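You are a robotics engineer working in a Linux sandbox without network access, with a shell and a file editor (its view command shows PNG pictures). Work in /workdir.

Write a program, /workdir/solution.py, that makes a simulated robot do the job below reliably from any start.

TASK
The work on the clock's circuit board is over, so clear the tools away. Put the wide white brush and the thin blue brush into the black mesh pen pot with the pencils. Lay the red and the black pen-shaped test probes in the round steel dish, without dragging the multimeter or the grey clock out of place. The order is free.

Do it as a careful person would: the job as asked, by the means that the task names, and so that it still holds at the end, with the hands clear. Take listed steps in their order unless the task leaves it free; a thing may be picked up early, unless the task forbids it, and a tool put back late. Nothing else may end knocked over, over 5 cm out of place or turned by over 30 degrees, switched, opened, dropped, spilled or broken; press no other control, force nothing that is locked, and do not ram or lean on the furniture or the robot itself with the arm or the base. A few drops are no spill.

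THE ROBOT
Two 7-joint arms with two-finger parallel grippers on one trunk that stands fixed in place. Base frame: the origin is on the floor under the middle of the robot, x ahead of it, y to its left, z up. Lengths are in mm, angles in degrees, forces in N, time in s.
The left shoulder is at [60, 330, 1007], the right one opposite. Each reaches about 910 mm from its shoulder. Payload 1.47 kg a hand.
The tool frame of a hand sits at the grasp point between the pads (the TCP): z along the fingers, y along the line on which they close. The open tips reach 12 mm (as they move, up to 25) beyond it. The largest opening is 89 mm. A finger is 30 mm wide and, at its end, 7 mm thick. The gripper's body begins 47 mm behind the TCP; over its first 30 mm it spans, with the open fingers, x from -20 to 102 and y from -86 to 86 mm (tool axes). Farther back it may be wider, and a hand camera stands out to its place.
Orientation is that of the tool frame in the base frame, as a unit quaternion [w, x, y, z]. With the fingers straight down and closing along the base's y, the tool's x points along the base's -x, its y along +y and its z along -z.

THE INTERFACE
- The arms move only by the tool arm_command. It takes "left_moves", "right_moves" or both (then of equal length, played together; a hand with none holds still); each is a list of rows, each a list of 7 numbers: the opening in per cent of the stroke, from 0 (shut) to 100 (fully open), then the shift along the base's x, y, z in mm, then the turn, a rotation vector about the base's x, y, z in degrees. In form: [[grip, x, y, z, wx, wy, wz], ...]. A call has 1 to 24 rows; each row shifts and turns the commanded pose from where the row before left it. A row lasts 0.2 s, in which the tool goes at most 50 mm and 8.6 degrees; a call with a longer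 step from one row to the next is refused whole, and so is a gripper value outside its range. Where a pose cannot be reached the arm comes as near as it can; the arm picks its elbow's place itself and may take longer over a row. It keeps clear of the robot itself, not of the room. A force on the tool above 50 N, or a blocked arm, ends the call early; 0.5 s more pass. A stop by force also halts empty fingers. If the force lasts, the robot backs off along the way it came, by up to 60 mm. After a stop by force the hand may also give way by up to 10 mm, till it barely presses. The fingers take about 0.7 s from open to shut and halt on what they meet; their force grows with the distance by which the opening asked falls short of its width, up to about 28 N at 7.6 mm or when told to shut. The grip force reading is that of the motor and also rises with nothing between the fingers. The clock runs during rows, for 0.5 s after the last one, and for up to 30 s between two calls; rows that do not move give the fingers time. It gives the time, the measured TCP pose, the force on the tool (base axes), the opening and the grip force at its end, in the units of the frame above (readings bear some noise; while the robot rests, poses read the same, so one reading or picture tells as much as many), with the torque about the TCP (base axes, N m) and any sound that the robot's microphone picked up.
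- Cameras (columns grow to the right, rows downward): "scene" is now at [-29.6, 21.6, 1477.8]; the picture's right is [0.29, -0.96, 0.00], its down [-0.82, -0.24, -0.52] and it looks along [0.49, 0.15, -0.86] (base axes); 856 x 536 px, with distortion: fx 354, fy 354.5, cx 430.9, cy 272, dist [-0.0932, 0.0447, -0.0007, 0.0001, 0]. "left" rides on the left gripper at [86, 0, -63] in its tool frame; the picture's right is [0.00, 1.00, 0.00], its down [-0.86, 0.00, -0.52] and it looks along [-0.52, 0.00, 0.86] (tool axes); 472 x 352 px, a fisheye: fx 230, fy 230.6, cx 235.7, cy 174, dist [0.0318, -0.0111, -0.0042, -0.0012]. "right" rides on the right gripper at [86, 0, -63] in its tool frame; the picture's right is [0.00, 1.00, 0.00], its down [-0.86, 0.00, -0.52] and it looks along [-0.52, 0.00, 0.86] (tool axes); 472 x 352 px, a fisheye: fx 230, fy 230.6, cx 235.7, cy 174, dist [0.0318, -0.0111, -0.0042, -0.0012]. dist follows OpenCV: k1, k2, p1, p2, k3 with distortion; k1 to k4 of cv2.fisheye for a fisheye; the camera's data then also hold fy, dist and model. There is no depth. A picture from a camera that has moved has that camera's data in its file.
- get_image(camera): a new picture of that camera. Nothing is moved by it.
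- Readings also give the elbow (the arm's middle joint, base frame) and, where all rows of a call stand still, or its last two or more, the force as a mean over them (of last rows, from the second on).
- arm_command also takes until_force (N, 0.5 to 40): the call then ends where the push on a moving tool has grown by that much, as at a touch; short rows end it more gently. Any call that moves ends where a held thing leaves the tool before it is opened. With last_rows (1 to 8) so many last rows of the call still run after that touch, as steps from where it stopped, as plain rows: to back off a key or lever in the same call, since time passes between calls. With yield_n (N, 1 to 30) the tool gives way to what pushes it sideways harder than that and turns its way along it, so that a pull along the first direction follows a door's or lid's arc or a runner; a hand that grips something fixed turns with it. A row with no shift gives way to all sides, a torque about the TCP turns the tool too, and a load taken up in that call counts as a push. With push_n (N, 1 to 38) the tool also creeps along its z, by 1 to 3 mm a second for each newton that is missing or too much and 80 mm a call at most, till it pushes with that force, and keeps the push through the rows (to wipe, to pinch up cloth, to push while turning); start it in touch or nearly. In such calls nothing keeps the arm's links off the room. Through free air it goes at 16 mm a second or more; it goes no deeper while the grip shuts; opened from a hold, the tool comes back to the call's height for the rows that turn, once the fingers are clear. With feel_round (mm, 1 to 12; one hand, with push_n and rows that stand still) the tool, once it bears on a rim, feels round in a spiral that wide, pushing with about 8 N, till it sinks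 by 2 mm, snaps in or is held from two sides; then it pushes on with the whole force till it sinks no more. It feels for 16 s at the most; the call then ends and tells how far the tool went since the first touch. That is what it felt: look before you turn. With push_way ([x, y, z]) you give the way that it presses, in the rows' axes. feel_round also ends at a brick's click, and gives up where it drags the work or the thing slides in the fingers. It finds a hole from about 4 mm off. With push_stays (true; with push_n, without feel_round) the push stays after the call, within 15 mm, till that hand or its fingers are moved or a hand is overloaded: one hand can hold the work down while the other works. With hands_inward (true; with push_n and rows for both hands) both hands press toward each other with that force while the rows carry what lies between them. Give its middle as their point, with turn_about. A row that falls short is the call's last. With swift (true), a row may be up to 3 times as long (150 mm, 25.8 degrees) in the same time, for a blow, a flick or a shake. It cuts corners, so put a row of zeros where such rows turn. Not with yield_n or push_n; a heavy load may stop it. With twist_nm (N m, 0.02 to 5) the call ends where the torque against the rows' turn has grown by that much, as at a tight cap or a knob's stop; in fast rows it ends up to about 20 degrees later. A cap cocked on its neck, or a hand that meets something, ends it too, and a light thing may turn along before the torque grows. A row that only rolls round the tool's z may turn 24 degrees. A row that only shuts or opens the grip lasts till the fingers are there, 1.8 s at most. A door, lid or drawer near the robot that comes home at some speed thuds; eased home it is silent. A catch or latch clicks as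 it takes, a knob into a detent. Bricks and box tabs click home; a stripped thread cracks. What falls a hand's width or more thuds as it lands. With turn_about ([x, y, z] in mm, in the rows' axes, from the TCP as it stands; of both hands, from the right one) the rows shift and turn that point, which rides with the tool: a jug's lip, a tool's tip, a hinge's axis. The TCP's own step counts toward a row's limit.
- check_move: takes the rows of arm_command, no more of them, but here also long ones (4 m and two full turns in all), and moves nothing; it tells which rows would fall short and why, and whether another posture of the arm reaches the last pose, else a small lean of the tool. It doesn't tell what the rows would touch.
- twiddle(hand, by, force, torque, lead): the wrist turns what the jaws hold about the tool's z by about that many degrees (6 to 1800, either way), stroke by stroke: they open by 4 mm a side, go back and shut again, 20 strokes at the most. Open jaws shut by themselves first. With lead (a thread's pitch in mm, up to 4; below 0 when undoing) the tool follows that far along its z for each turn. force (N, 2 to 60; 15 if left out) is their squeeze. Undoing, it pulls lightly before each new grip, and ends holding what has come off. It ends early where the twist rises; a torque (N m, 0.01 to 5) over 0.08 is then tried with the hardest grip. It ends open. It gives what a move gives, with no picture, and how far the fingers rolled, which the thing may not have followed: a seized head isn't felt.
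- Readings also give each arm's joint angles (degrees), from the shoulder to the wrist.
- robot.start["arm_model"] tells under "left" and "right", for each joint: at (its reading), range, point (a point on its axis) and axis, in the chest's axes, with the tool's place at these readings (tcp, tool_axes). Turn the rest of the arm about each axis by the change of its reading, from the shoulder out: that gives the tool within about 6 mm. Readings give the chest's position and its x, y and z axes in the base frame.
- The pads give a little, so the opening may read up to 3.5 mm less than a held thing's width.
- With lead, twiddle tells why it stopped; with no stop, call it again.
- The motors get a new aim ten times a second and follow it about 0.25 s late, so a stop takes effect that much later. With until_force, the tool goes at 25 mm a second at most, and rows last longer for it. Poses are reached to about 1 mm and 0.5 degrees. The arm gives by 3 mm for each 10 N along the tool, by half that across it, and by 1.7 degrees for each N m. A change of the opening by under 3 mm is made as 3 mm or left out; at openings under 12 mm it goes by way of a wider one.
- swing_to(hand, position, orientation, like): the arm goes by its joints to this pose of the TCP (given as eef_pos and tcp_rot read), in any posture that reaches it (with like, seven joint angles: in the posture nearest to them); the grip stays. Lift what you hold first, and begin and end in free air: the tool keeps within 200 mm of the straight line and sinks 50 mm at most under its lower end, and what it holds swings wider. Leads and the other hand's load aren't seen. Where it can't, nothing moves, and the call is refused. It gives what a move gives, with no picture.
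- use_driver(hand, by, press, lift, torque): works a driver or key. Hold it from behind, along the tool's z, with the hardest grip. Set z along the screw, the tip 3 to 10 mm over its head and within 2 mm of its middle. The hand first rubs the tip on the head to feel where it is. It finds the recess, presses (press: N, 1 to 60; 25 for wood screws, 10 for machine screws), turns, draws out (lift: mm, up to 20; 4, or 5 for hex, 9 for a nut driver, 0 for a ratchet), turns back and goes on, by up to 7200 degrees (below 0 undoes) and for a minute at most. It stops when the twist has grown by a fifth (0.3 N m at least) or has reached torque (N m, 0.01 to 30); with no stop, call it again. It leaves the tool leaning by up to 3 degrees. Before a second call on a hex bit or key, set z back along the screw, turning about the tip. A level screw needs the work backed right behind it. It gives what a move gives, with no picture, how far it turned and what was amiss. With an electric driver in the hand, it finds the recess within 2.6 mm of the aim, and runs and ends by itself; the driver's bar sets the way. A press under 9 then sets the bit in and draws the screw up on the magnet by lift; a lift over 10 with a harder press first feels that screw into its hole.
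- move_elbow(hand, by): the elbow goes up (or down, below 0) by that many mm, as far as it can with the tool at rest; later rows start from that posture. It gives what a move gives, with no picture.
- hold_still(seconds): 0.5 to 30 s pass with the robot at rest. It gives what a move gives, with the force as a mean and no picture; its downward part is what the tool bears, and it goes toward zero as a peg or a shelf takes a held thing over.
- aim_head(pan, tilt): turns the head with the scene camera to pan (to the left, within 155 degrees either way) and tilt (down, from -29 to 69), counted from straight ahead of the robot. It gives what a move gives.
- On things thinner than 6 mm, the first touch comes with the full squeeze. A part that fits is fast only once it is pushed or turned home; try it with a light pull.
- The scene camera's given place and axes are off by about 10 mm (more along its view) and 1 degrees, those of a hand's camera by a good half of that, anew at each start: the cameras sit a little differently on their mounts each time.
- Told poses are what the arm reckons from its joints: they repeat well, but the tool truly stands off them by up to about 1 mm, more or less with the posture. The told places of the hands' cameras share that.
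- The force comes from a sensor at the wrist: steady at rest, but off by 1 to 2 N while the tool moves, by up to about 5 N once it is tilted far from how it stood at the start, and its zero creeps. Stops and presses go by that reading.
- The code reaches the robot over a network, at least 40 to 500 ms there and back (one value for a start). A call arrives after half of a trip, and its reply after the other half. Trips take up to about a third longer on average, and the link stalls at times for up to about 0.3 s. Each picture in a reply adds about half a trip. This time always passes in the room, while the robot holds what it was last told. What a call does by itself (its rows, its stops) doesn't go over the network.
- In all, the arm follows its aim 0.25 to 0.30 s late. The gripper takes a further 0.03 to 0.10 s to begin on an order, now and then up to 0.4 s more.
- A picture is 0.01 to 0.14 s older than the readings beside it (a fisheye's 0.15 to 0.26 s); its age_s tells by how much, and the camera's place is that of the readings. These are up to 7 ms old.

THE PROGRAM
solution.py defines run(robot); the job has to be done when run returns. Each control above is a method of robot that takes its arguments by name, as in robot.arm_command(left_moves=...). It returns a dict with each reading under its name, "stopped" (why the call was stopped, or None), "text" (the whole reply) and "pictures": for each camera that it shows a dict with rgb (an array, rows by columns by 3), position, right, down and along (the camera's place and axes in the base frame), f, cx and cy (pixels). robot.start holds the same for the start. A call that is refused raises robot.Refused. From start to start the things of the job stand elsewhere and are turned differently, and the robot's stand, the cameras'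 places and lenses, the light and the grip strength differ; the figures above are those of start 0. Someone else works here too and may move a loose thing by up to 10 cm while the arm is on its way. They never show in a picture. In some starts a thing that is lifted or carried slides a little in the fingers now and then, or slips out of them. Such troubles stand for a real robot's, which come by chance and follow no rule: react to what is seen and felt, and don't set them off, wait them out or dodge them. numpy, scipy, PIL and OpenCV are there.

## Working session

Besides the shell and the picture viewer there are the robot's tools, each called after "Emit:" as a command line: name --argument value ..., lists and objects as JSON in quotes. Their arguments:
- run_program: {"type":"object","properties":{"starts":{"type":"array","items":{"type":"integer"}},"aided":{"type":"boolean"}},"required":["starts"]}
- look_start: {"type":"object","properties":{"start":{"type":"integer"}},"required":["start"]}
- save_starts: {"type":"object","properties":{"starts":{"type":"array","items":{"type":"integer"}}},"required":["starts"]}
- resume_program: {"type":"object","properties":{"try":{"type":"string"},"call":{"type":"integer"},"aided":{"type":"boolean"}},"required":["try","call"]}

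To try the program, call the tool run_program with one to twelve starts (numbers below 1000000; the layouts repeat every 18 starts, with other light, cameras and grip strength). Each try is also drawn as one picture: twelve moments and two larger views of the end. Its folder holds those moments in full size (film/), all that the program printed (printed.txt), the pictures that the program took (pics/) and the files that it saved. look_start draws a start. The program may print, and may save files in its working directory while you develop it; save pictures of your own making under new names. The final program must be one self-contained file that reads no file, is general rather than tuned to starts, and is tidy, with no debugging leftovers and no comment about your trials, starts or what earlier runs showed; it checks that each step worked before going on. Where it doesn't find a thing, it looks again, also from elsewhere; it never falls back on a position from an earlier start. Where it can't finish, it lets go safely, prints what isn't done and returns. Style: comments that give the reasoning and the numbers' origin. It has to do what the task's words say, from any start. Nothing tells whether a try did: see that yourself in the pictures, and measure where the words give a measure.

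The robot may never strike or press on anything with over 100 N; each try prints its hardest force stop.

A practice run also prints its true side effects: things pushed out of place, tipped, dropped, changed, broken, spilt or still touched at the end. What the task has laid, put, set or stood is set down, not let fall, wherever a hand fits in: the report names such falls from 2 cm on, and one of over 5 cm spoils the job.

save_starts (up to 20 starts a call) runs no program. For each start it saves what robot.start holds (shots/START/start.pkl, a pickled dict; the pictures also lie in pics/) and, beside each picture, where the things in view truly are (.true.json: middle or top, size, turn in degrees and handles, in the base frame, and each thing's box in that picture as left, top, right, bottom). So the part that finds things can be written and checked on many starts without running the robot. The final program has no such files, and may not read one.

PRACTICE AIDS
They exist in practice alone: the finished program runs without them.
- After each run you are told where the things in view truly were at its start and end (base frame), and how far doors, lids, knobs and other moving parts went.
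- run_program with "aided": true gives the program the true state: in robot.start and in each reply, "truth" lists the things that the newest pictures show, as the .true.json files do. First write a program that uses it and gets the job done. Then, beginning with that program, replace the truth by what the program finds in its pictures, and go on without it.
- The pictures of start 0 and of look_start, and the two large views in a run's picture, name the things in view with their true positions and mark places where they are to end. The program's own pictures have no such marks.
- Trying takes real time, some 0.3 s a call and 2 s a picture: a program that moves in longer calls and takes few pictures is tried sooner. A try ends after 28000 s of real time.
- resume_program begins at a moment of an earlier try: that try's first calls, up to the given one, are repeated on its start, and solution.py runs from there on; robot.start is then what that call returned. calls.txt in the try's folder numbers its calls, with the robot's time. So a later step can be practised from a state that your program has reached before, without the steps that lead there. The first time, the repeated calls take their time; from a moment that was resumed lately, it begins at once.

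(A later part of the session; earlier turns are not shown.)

Emit:
run_program --starts '[0,2,3,4,6,7,8,9]' --aided true

```text
start 0: the program ran to its end; ended at 36 s after 24 calls; force stops 0; side effects: none; picture: runs/005_start0/film.png
truly, at the start (base frame, mm): flat brush middle [629.0, 106.0, 774.0], turned 171.0 degrees; pen pot middle [534.0, -165.0, 802.0], turned -149.0 degrees; fine brush middle [641.0, -207.0, 756.0], turned 88.0 degrees; test probe middle [607.0, 271.0, 759.0], turned -88.0 degrees; steel parts dish middle [572.0, 444.0, 774.0], turned -84.0 degrees; test probe middle [739.0, 515.0, 759.0], turned 97.0 degrees; multimeter middle [490.0, 263.0, 766.0], turned -172.0 degrees; alarm clock middle [655.0, 196.0, 772.0], turned -95.0 degrees; test lead plug middle [477.0, 299.0, 787.0], turned -172.0 degrees; test lead plug middle [475.0, 313.0, 787.0], turned -172.0 degrees; range dial middle [490.0, 267.0, 783.0], turned to 135.0 degrees (shut 0.0, open 270.0); test lead middle [531.0, 313.0, 740.0]; ribbon cable middle [617.0, 196.0, 777.0], its own corners [[614.0, 204.0, 762.0], [614.0, 187.0, 762.0], [627.0, 187.0, 788.0], [628.0, 204.0, 788.0]], 53% lying open; test lead middle [473.0, 361.0, 694.0]; clock circuit board middle [599.0, 189.0, 757.0], turned -90.0 degrees; short pencil middle [542.0, -155.0, 823.0], turned -149.0 degrees
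truly, at the end (base frame, mm): flat brush middle [629.0, 106.0, 774.0], turned 171.0 degrees; pen pot middle [534.0, -165.0, 802.0], turned -149.0 degrees; fine brush middle [641.0, -207.0, 756.0], turned 88.0 degrees; test probe middle [607.0, 271.0, 759.0], turned -88.0 degrees; steel parts dish middle [572.0, 444.0, 774.0], turned -84.0 degrees; test probe middle [739.0, 515.0, 759.0], turned 97.0 degrees; multimeter middle [490.0, 263.0, 766.0], turned -172.0 degrees; alarm clock middle [655.0, 196.0, 772.0], turned -95.0 degrees; test lead plug middle [475.0, 313.0, 787.0], turned -172.0 degrees; test lead plug middle [477.0, 299.0, 787.0], turned -172.0 degrees; short pencil middle [526.0, -175.0, 823.0], turned -149.0 degrees; range dial middle [490.0, 267.0, 783.0], turned to 135.0 degrees (shut 0.0, open 270.0); short pencil middle [542.0, -155.0, 823.0], turned -149.0 degrees; test lead middle [531.0, 313.0, 740.0]; test lead middle [473.0, 361.0, 694.0]; travel adaptor middle [499.0, 686.0, 798.0], turned -90.0 degrees
truly, parts that move: range dial turns from 0 (shut) to 270 (open) degrees: 135 at the start, 135 to 135 on the way, 135 at the end; menu mouse button slides from 0 (shut) to 1 (open) mm: -0 at the start, -0 to -0 on the way, -0 at the end; main mouse button slides from 0 (shut) to 1 (open) mm: -0 at the start, -0 to -0 on the way, -0 at the end; keypad enter key slides from 0 (shut) to 4 (open) mm: -0 at the start, -0 to -0 on the way, -0 at the end; keypad period key slides from 0 (shut) to 4 (open) mm: -0 at the start, -0 to -0 on the way, -0 at the end; scroll wheel turns from 0 (shut) to 360 (open) degrees: -0 at the start, -0 to -0 on the way, -0 at the end; keypad plus key slides from 0 (shut) to 4 (open) mm: -0 at the start, -0 to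 -0 on the way, -0 at the end; keypad three key slides from 0 (shut) to 4 (open) mm: -0 at the start, -0 to -0 on the way, -0 at the end

start 2: the program ran to its end; ended at 29 s after 24 calls; force stops 0; side effects: none; picture: runs/005_start2/film.png
truly, at the start (base frame, mm): flat brush middle [579.0, 106.0, 774.0], turned 171.0 degrees; pen pot middle [521.0, -211.0, 802.0], turned -20.0 degrees; fine brush middle [629.0, -206.0, 756.0], turned -99.0 degrees; test probe middle [557.0, 271.0, 759.0], turned -88.0 degrees; steel parts dish middle [530.0, 460.0, 774.0], turned -90.0 degrees; test probe middle [673.0, 510.0, 759.0], turned -69.0 degrees; multimeter middle [443.0, 220.0, 766.0], turned 7.0 degrees; alarm clock middle [605.0, 196.0, 772.0], turned -95.0 degrees; range dial middle [444.0, 216.0, 783.0], turned to 135.0 degrees (shut 0.0, open 270.0); test lead plug middle [456.0, 183.0, 787.0], turned 7.0 degrees; test lead plug middle [457.0, 169.0, 787.0], turned 7.0 degrees; test lead middle [514.0, 299.0, 760.0]; short pencil middle [508.0, -211.0, 823.0], turned -20.0 degrees; ribbon cable middle [567.0, 196.0, 777.0], its own corners [[564.0, 204.0, 762.0], [564.0, 187.0, 762.0], [577.0, 187.0, 788.0], [578.0, 204.0, 788.0]], 53% lying open; short pencil middle [534.0, -211.0, 823.0], turned -20.0 degrees; clock circuit board middle [549.0, 189.0, 757.0], turned -90.0 degrees
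truly, at the end (base frame, mm): flat brush middle [579.0, 106.0, 774.0], turned 171.0 degrees; pen pot middle [521.0, -211.0, 802.0], turned -20.0 degrees; fine brush middle [629.0, -206.0, 756.0], turned -99.0 degrees; test probe middle [557.0, 271.0, 759.0], turned -88.0 degrees; steel parts dish middle [530.0, 460.0, 774.0], turned -90.0 degrees; test probe middle [673.0, 510.0, 759.0], turned -69.0 degrees; multimeter middle [443.0, 220.0, 766.0], turned 7.0 degrees; alarm clock middle [605.0, 196.0, 772.0], turned -95.0 degrees; short pencil middle [508.0, -211.0, 823.0], turned -20.0 degrees; short pencil middle [534.0, -211.0, 823.0], turned -20.0 degrees; range dial middle [444.0, 216.0, 783.0], turned to 135.0 degrees (shut 0.0, open 270.0); test lead middle [514.0, 299.0, 760.0]; test lead plug middle [456.0, 183.0, 787.0], turned 7.0 degrees; test lead plug middle [457.0, 169.0, 787.0], turned 7.0 degrees; plastic jug middle [634.0, -413.0, 818.0], turned -10.0 degrees; computer power button middle [705.0, -553.0, 1121.0], slid to -0.0 (shut 0.0, open 2.0)
truly, parts that move: range dial turns from 0 (shut) to 270 (open) degrees: 135 at the start, 135 to 135 on the way, 135 at the end; menu mouse button slides from 0 (shut) to 1 (open) mm: -0 at the start, -0 to -0 on the way, -0 at the end; keypad enter key slides from 0 (shut) to 4 (open) mm: -0 at the start, -0 to -0 on the way, -0 at the end; keypad period key slides from 0 (shut) to 4 (open) mm: -0 at the start, -0 to -0 on the way, -0 at the end; main mouse button slides from 0 (shut) to 1 (open) mm: -0 at the start, -0 to -0 on the way, -0 at the end; keypad three key slides from 0 (shut) to 4 (open) mm: -0 at the start, -0 to -0 on the way, -0 at the end; scroll wheel turns from 0 (shut) to 360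 (open) degrees: -0 at the start, -0 to -0 on the way, -0 at the end; keypad plus key slides from 0 (shut) to 4 (open) mm: -0 at the start, -0 to -0 on the way, -0 at the end

start 3: the program ran to its end; ended at 40 s after 24 calls; force stops 0; side effects: none; picture: runs/005_start3/film.png
truly, at the start (base frame, mm): flat brush middle [679.0, 106.0, 774.0], turned 171.0 degrees; pen pot middle [639.0, -107.0, 802.0], turned -155.0 degrees; fine brush middle [552.0, -109.0, 756.0], turned -90.0 degrees; test probe middle [657.0, 271.0, 759.0], turned -88.0 degrees; steel parts dish middle [630.0, 460.0, 774.0], turned -90.0 degrees; test probe middle [705.0, 350.0, 759.0], turned -90.0 degrees; multimeter middle [566.0, 317.0, 766.0], turned -105.0 degrees; alarm clock middle [705.0, 196.0, 772.0], turned -95.0 degrees; short pencil middle [630.0, -116.0, 823.0], turned -155.0 degrees; short pencil middle [648.0, -98.0, 823.0], turned -155.0 degrees; computer mouse middle [647.0, 11.0, 773.0], turned -91.0 degrees; menu mouse button middle [685.0, -6.0, 775.0], slid to -0.0 (shut 0.0, open 1.0); main mouse button middle [686.0, 26.0, 775.0], slid to -0.0 (shut 0.0, open 1.0); keypad period key middle [759.0, 6.0, 782.0], slid to -0.0 (shut 0.0, open 4.0); keypad zero key middle [760.0, 35.0, 782.0], slid to -0.0 (shut 0.0, open 4.0); keypad enter key middle [768.0, -13.0, 782.0], slid to -0.0 (shut 0.0, open 4.0)
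truly, at the end (base frame, mm): flat brush middle [679.0, 106.0, 774.0], turned 171.0 degrees; pen pot middle [639.0, -107.0, 802.0], turned -155.0 degrees; fine brush middle [552.0, -109.0, 756.0], turned -90.0 degrees; test probe middle [657.0, 271.0, 759.0], turned -88.0 degrees; steel parts dish middle [630.0, 460.0, 774.0], turned -90.0 degrees; test probe middle [705.0, 350.0, 759.0], turned -90.0 degrees; multimeter middle [566.0, 317.0, 766.0], turned -105.0 degrees; alarm clock middle [705.0, 196.0, 772.0], turned -95.0 degrees; test lead plug middle [514.0, 322.0, 787.0], turned -105.0 degrees; test lead plug middle [527.0, 319.0, 787.0], turned -105.0 degrees; range dial middle [562.0, 318.0, 783.0], turned to 135.0 degrees (shut 0.0, open 270.0); test lead middle [607.0, 383.0, 755.0]; test lead middle [524.0, 384.0, 682.0]; short pencil middle [630.0, -116.0, 823.0], turned -155.0 degrees; travel adaptor middle [549.0, 686.0, 798.0], turned -90.0 degrees; short pencil middle [648.0, -98.0, 823.0], turned -155.0 degrees
truly, parts that move: menu mouse button slides from 0 (shut) to 1 (open) mm: -0 at the start, -0 to -0 on the way, -0 at the end; main mouse button slides from 0 (shut) to 1 (open) mm: -0 at the start, -0 to -0 on the way, -0 at the end; keypad period key slides from 0 (shut) to 4 (open) mm: -0 at the start, -0 to -0 on the way, -0 at the end; keypad zero key slides from 0 (shut) to 4 (open) mm: -0 at the start, -0 to -0 on the way, -0 at the end; keypad enter key slides from 0 (shut) to 4 (open) mm: -0 at the start, -0 to -0 on the way, -0 at the end; keypad three key slides from 0 (shut) to 4 (open) mm: -0 at the start, -0 to -0 on the way, -0 at the end; scroll wheel turns from 0 (shut) to 360 (open) degrees: -0 at the start, -0 to -0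 on the way, -0 at the end; keypad plus key slides from 0 (shut) to 4 (open) mm: -0 at the start, -0 to -0 on the way, -0 at the end

start 4: the program ran to its end; ended at 30 s after 24 calls; force stops 0; side effects: none; picture: runs/005_start4/film.png
truly, at the start (base frame, mm): flat brush middle [679.0, 156.0, 774.0], turned 171.0 degrees; pen pot middle [582.0, -135.0, 802.0], turned 93.0 degrees; fine brush middle [639.0, -35.0, 756.0], turned 0.0 degrees; test probe middle [657.0, 321.0, 759.0], turned -88.0 degrees; steel parts dish middle [630.0, 510.0, 774.0], turned -90.0 degrees; test probe middle [706.0, 400.0, 759.0], turned -90.0 degrees; multimeter middle [569.0, 346.0, 766.0], turned 180.0 degrees; alarm clock middle [705.0, 246.0, 772.0], turned -95.0 degrees; short pencil middle [577.0, -123.0, 823.0], turned 93.0 degrees; short pencil middle [587.0, -147.0, 823.0], turned 93.0 degrees; computer mouse middle [647.0, 61.0, 773.0], turned -91.0 degrees; test lead plug middle [561.0, 384.0, 787.0], turned 180.0 degrees; test lead plug middle [561.0, 398.0, 787.0], turned 180.0 degrees; range dial middle [569.0, 350.0, 783.0], turned to 135.0 degrees (shut 0.0, open 270.0); menu mouse button middle [685.0, 44.0, 775.0], slid to -0.0 (shut 0.0, open 1.0)
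truly, at the end (base frame, mm): flat brush middle [679.0, 156.0, 774.0], turned 171.0 degrees; pen pot middle [582.0, -135.0, 802.0], turned 93.0 degrees; fine brush middle [639.0, -35.0, 756.0], turned 0.0 degrees; test probe middle [657.0, 321.0, 759.0], turned -88.0 degrees; steel parts dish middle [630.0, 510.0, 774.0], turned -90.0 degrees; test probe middle [706.0, 400.0, 759.0], turned -90.0 degrees; multimeter middle [569.0, 346.0, 766.0], turned 180.0 degrees; alarm clock middle [705.0, 246.0, 772.0], turned -95.0 degrees; test lead plug middle [561.0, 398.0, 787.0], turned 180.0 degrees; test lead plug middle [561.0, 384.0, 787.0], turned 180.0 degrees; range dial middle [569.0, 350.0, 783.0], turned to 135.0 degrees (shut 0.0, open 270.0); short pencil middle [587.0, -147.0, 823.0], turned 93.0 degrees; short pencil middle [577.0, -123.0, 823.0], turned 93.0 degrees; test lead middle [530.0, 426.0, 701.0]; ribbon cable middle [667.0, 246.0, 777.0], its own corners [[664.0, 254.0, 762.0], [664.0, 237.0, 762.0], [677.0, 237.0, 788.0], [678.0, 254.0, 788.0]], 53% lying open; clock circuit board middle [649.0, 239.0, 757.0], turned -90.0 degrees
truly, parts that move: range dial turns from 0 (shut) to 270 (open) degrees: 135 at the start, 135 to 135 on the way, 135 at the end; menu mouse button slides from 0 (shut) to 1 (open) mm: -0 at the start, -0 to -0 on the way, -0 at the end; main mouse button slides from 0 (shut) to 1 (open) mm: -0 at the start, -0 to -0 on the way, -0 at the end; keypad enter key slides from 0 (shut) to 4 (open) mm: -0 at the start, -0 to -0 on the way, -0 at the end; keypad period key slides from 0 (shut) to 4 (open) mm: -0 at the start, -0 to -0 on the way, -0 at the end; scroll wheel turns from 0 (shut) to 360 (open) degrees: -0 at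 the start, -0 to -0 on the way, -0 at the end; keypad plus key slides from 0 (shut) to 4 (open) mm: -0 at the start, -0 to -0 on the way, -0 at the end; alt key slides from 0 (shut) to 4 (open) mm: -0 at the start, -0 to -0 on the way, -0 at the end

start 6: the program ran to its end; ended at 38 s after 24 calls; force stops 0; side effects: none; picture: runs/005_start6/film.png
truly, at the start (base frame, mm): flat brush middle [679.0, 156.0, 774.0], turned 171.0 degrees; pen pot middle [668.0, -188.0, 802.0], turned -170.0 degrees; fine brush middle [631.0, -25.0, 756.0], turned -6.0 degrees; test probe middle [657.0, 321.0, 759.0], turned -88.0 degrees; steel parts dish middle [630.0, 510.0, 774.0], turned -90.0 degrees; test probe middle [707.0, 400.0, 758.0], turned -90.0 degrees; multimeter middle [568.0, 313.0, 766.0], turned -12.0 degrees; alarm clock middle [705.0, 246.0, 772.0], turned -95.0 degrees; test lead plug middle [565.0, 260.0, 787.0], turned -12.0 degrees; test lead plug middle [568.0, 274.0, 787.0], turned -12.0 degrees; range dial middle [567.0, 309.0, 783.0], turned to 135.0 degrees (shut 0.0, open 270.0); ribbon cable middle [667.0, 246.0, 777.0], its own corners [[664.0, 254.0, 762.0], [664.0, 237.0, 762.0], [677.0, 237.0, 788.0], [678.0, 254.0, 788.0]], 53% lying open; clock circuit board middle [649.0, 239.0, 757.0], turned -90.0 degrees; test lead middle [618.0, 400.0, 757.0]
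truly, at the end (base frame, mm): flat brush middle [679.0, 156.0, 774.0], turned 171.0 degrees; pen pot middle [668.0, -188.0, 802.0], turned -170.0 degrees; fine brush middle [631.0, -25.0, 756.0], turned -6.0 degrees; test probe middle [657.0, 321.0, 759.0], turned -88.0 degrees; steel parts dish middle [630.0, 510.0, 774.0], turned -90.0 degrees; test probe middle [707.0, 400.0, 758.0], turned -90.0 degrees; multimeter middle [568.0, 313.0, 766.0], turned -12.0 degrees; alarm clock middle [705.0, 246.0, 772.0], turned -95.0 degrees; range dial middle [567.0, 309.0, 783.0], turned to 135.0 degrees (shut 0.0, open 270.0); test lead plug middle [568.0, 274.0, 787.0], turned -12.0 degrees; test lead plug middle [565.0, 260.0, 787.0], turned -12.0 degrees; test lead middle [618.0, 400.0, 757.0]; short pencil middle [657.0, -194.0, 823.0], turned -170.0 degrees; test lead middle [523.0, 384.0, 682.0]; short pencil middle [679.0, -182.0, 823.0], turned -170.0 degrees; ribbon cable middle [667.0, 246.0, 777.0], its own corners [[664.0, 254.0, 762.0], [664.0, 237.0, 762.0], [677.0, 237.0, 788.0], [678.0, 254.0, 788.0]], 53% lying open
truly, parts that move: range dial turns from 0 (shut) to 270 (open) degrees: 135 at the start, 135 to 135 on the way, 135 at the end; menu mouse button slides from 0 (shut) to 1 (open) mm: -0 at the start, -0 to -0 on the way, -0 at the end; main mouse button slides from 0 (shut) to 1 (open) mm: -0 at the start, -0 to -0 on the way, -0 at the end; keypad enter key slides from 0 (shut) to 4 (open) mm: -0 at the start, -0 to -0 on the way, -0 at the end; scroll wheel turns from 0 (shut) to 360 (open) degrees: -0 at the start, -0 to -0 on the way, -0 at the end; keypad period key slides from 0 (shut) to 4 (open) mm: -0 at the start, -0 to -0 on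 the way, -0 at the end; keypad plus key slides from 0 (shut) to 4 (open) mm: -0 at the start, -0 to -0 on the way, -0 at the end; keypad zero key slides from 0 (shut) to 4 (open) mm: -0 at the start, -0 to -0 on the way, -0 at the end

start 7: the program ran to its end; ended at 36 s after 24 calls; force stops 0; side effects: none; picture: runs/005_start7/film.png
truly, at the start (base frame, mm): flat brush middle [579.0, 107.0, 774.0], turned 171.0 degrees; pen pot middle [456.0, -245.0, 802.0], turned 48.0 degrees; fine brush middle [621.0, -137.0, 756.0], turned -77.0 degrees; test probe middle [557.0, 271.0, 759.0], turned -88.0 degrees; steel parts dish middle [530.0, 460.0, 774.0], turned -90.0 degrees; test probe middle [606.0, 350.0, 759.0], turned -89.0 degrees; multimeter middle [471.0, 302.0, 766.0], turned -18.0 degrees; alarm clock middle [605.0, 196.0, 772.0], turned -95.0 degrees; test lead plug middle [463.0, 250.0, 787.0], turned -18.0 degrees; test lead plug middle [467.0, 263.0, 787.0], turned -18.0 degrees; range dial middle [470.0, 298.0, 783.0], turned to 135.0 degrees (shut 0.0, open 270.0); short pencil middle [461.0, -233.0, 823.0], turned 48.0 degrees; short pencil middle [451.0, -257.0, 823.0], turned 48.0 degrees; computer mouse middle [547.0, 11.0, 773.0], turned -91.0 degrees; menu mouse button middle [585.0, -6.0, 775.0], slid to -0.0 (shut 0.0, open 1.0); ribbon cable middle [567.0, 196.0, 777.0], its own corners [[564.0, 204.0, 762.0], [564.0, 187.0, 762.0], [577.0, 188.0, 788.0], [578.0, 205.0, 788.0]], 53% lying open
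truly, at the end (base frame, mm): flat brush middle [579.0, 107.0, 774.0], turned 171.0 degrees; pen pot middle [456.0, -245.0, 802.0], turned 48.0 degrees; fine brush middle [621.0, -137.0, 756.0], turned -77.0 degrees; test probe middle [557.0, 271.0, 759.0], turned -88.0 degrees; steel parts dish middle [530.0, 460.0, 774.0], turned -90.0 degrees; test probe middle [606.0, 350.0, 759.0], turned -89.0 degrees; multimeter middle [471.0, 302.0, 766.0], turned -18.0 degrees; alarm clock middle [605.0, 196.0, 772.0], turned -95.0 degrees; short pencil middle [451.0, -257.0, 823.0], turned 48.0 degrees; short pencil middle [461.0, -233.0, 823.0], turned 48.0 degrees; range dial middle [470.0, 298.0, 783.0], turned to 135.0 degrees (shut 0.0, open 270.0); test lead plug middle [467.0, 263.0, 787.0], turned -18.0 degrees; test lead plug middle [463.0, 250.0, 787.0], turned -18.0 degrees; test lead middle [452.0, 267.0, 722.0]; plastic jug middle [634.0, -413.0, 818.0], turned -10.0 degrees; test lead middle [424.0, 346.0, 681.0]
truly, parts that move: range dial turns from 0 (shut) to 270 (open) degrees: 135 at the start, 135 to 135 on the way, 135 at the end; menu mouse button slides from 0 (shut) to 1 (open) mm: -0 at the start, -0 to -0 on the way, -0 at the end; keypad enter key slides from 0 (shut) to 4 (open) mm: -0 at the start, -0 to -0 on the way, -0 at the end; keypad period key slides from 0 (shut) to 4 (open) mm: -0 at the start, -0 to -0 on the way, -0 at the end; main mouse button slides from 0 (shut) to 1 (open) mm: -0 at the start, -0 to -0 on the way, -0 at the end; keypad three key slides from 0 (shut) to 4 (open) mm: -0 at the start, -0 to -0 on the way, -0 at the end; scroll wheel turns from 0 (shut) to 360 (open) degrees: -0 at the start, -0 to -0 on the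 way, -0 at the end; keypad plus key slides from 0 (shut) to 4 (open) mm: -0 at the start, -0 to -0 on the way, -0 at the end

start 8: the program ran to its end; ended at 40 s after 24 calls; force stops 0; side effects: none; picture: runs/005_start8/film.png
truly, at the start (base frame, mm): flat brush middle [629.0, 106.0, 774.0], turned 171.0 degrees; pen pot middle [535.0, -195.0, 802.0], turned -12.0 degrees; fine brush middle [467.0, -143.0, 756.0], turned 89.0 degrees; test probe middle [607.0, 271.0, 759.0], turned -88.0 degrees; steel parts dish middle [580.0, 460.0, 774.0], turned -90.0 degrees; test probe middle [744.0, 452.0, 758.0], turned -179.0 degrees; multimeter middle [510.0, 299.0, 766.0], turned -50.0 degrees; alarm clock middle [655.0, 196.0, 772.0], turned -95.0 degrees; test lead plug middle [476.0, 259.0, 787.0], turned -50.0 degrees; test lead plug middle [486.0, 268.0, 787.0], turned -50.0 degrees; short pencil middle [548.0, -193.0, 823.0], turned -12.0 degrees; short pencil middle [522.0, -197.0, 823.0], turned -12.0 degrees; range dial middle [507.0, 296.0, 783.0], turned to 135.0 degrees (shut 0.0, open 270.0); menu mouse button middle [635.0, -6.0, 775.0], slid to -0.0 (shut 0.0, open 1.0); computer mouse middle [597.0, 11.0, 773.0], turned -91.0 degrees; main mouse button middle [636.0, 26.0, 775.0], slid to -0.0 (shut 0.0, open 1.0)
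truly, at the end (base frame, mm): flat brush middle [629.0, 106.0, 774.0], turned 171.0 degrees; pen pot middle [535.0, -195.0, 802.0], turned -12.0 degrees; fine brush middle [467.0, -143.0, 756.0], turned 89.0 degrees; test probe middle [607.0, 271.0, 759.0], turned -88.0 degrees; steel parts dish middle [580.0, 460.0, 774.0], turned -90.0 degrees; test probe middle [744.0, 452.0, 758.0], turned -179.0 degrees; multimeter middle [510.0, 299.0, 766.0], turned -50.0 degrees; alarm clock middle [655.0, 196.0, 772.0], turned -95.0 degrees; short pencil middle [522.0, -197.0, 823.0], turned -12.0 degrees; test lead plug middle [486.0, 268.0, 787.0], turned -50.0 degrees; test lead plug middle [476.0, 259.0, 787.0], turned -50.0 degrees; short pencil middle [548.0, -193.0, 823.0], turned -12.0 degrees; range dial middle [507.0, 296.0, 783.0], turned to 135.0 degrees (shut 0.0, open 270.0); test lead middle [516.0, 335.0, 749.0]; test lead middle [644.0, 384.0, 760.0]; travel adaptor middle [499.0, 686.0, 798.0], turned -90.0 degrees
truly, parts that move: range dial turns from 0 (shut) to 270 (open) degrees: 135 at the start, 135 to 135 on the way, 135 at the end; menu mouse button slides from 0 (shut) to 1 (open) mm: -0 at the start, -0 to -0 on the way, -0 at the end; main mouse button slides from 0 (shut) to 1 (open) mm: -0 at the start, -0 to -0 on the way, -0 at the end; keypad enter key slides from 0 (shut) to 4 (open) mm: -0 at the start, -0 to -0 on the way, -0 at the end; keypad period key slides from 0 (shut) to 4 (open) mm: -0 at the start, -0 to -0 on the way, -0 at the end; keypad three key slides from 0 (shut) to 4 (open) mm: -0 at the start, -0 to -0 on the way, -0 at the end; scroll wheel turns from 0 (shut) to 360 (open) degrees: -0 at the start, -0 to -0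 on the way, -0 at the end; keypad plus key slides from 0 (shut) to 4 (open) mm: -0 at the start, -0 to -0 on the way, -0 at the end

start 9: the program ran to its end; ended at 35 s after 24 calls; force stops 0; side effects: none; picture: runs/005_start9/film.png
truly, at the start (base frame, mm): flat brush middle [629.0, 106.0, 774.0], turned 171.0 degrees; pen pot middle [540.0, -181.0, 802.0], turned 113.0 degrees; fine brush middle [630.0, -171.0, 756.0], turned -103.0 degrees; test probe middle [607.0, 271.0, 759.0], turned -88.0 degrees; steel parts dish middle [544.0, 444.0, 774.0], turned 9.0 degrees; test probe middle [656.0, 350.0, 759.0], turned -89.0 degrees; multimeter middle [531.0, 279.0, 766.0], turned -5.0 degrees; alarm clock middle [655.0, 196.0, 772.0], turned -95.0 degrees; short pencil middle [531.0, -172.0, 823.0], turned 113.0 degrees; short pencil middle [549.0, -191.0, 823.0], turned 113.0 degrees; test lead plug middle [536.0, 240.0, 787.0], turned -5.0 degrees; test lead plug middle [535.0, 226.0, 787.0], turned -5.0 degrees; range dial middle [531.0, 275.0, 783.0], turned to 135.0 degrees (shut 0.0, open 270.0); computer mouse middle [597.0, 11.0, 773.0], turned -91.0 degrees; menu mouse button middle [635.0, -6.0, 775.0], slid to -0.0 (shut 0.0, open 1.0); test lead middle [509.0, 245.0, 734.0]
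truly, at the end (base frame, mm): flat brush middle [629.0, 106.0, 774.0], turned 171.0 degrees; pen pot middle [540.0, -181.0, 802.0], turned 113.0 degrees; fine brush middle [630.0, -171.0, 756.0], turned -103.0 degrees; test probe middle [607.0, 271.0, 759.0], turned -88.0 degrees; steel parts dish middle [544.0, 444.0, 774.0], turned 9.0 degrees; test probe middle [656.0, 350.0, 759.0], turned -89.0 degrees; multimeter middle [531.0, 279.0, 766.0], turned -5.0 degrees; alarm clock middle [655.0, 196.0, 772.0], turned -95.0 degrees; short pencil middle [531.0, -172.0, 823.0], turned 113.0 degrees; short pencil middle [549.0, -191.0, 823.0], turned 113.0 degrees; range dial middle [531.0, 275.0, 783.0], turned to 135.0 degrees (shut 0.0, open 270.0); test lead plug middle [536.0, 240.0, 787.0], turned -5.0 degrees; test lead plug middle [535.0, 226.0, 787.0], turned -5.0 degrees; test lead middle [475.0, 349.0, 694.0]; test lead middle [509.0, 245.0, 734.0]; travel adaptor middle [499.0, 686.0, 798.0], turned -90.0 degrees
truly, parts that move: range dial turns from 0 (shut) to 270 (open) degrees: 135 at the start, 135 to 135 on the way, 135 at the end; menu mouse button slides from 0 (shut) to 1 (open) mm: -0 at the start, -0 to -0 on the way, -0 at the end; main mouse button slides from 0 (shut) to 1 (open) mm: -0 at the start, -0 to -0 on the way, -0 at the end; keypad enter key slides from 0 (shut) to 4 (open) mm: -0 at the start, -0 to -0 on the way, -0 at the end; keypad period key slides from 0 (shut) to 4 (open) mm: -0 at the start, -0 to -0 on the way, -0 at the end; keypad three key slides from 0 (shut) to 4 (open) mm: -0 at the start, -0 to -0 on the way, -0 at the end; scroll wheel turns from 0 (shut) to 360 (open) degrees: -0 at the start, -0 to -0 on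 the way, -0 at the end; keypad plus key slides from 0 (shut) to 4 (open) mm: -0 at the start, -0 to -0 on the way, -0 at the end
```

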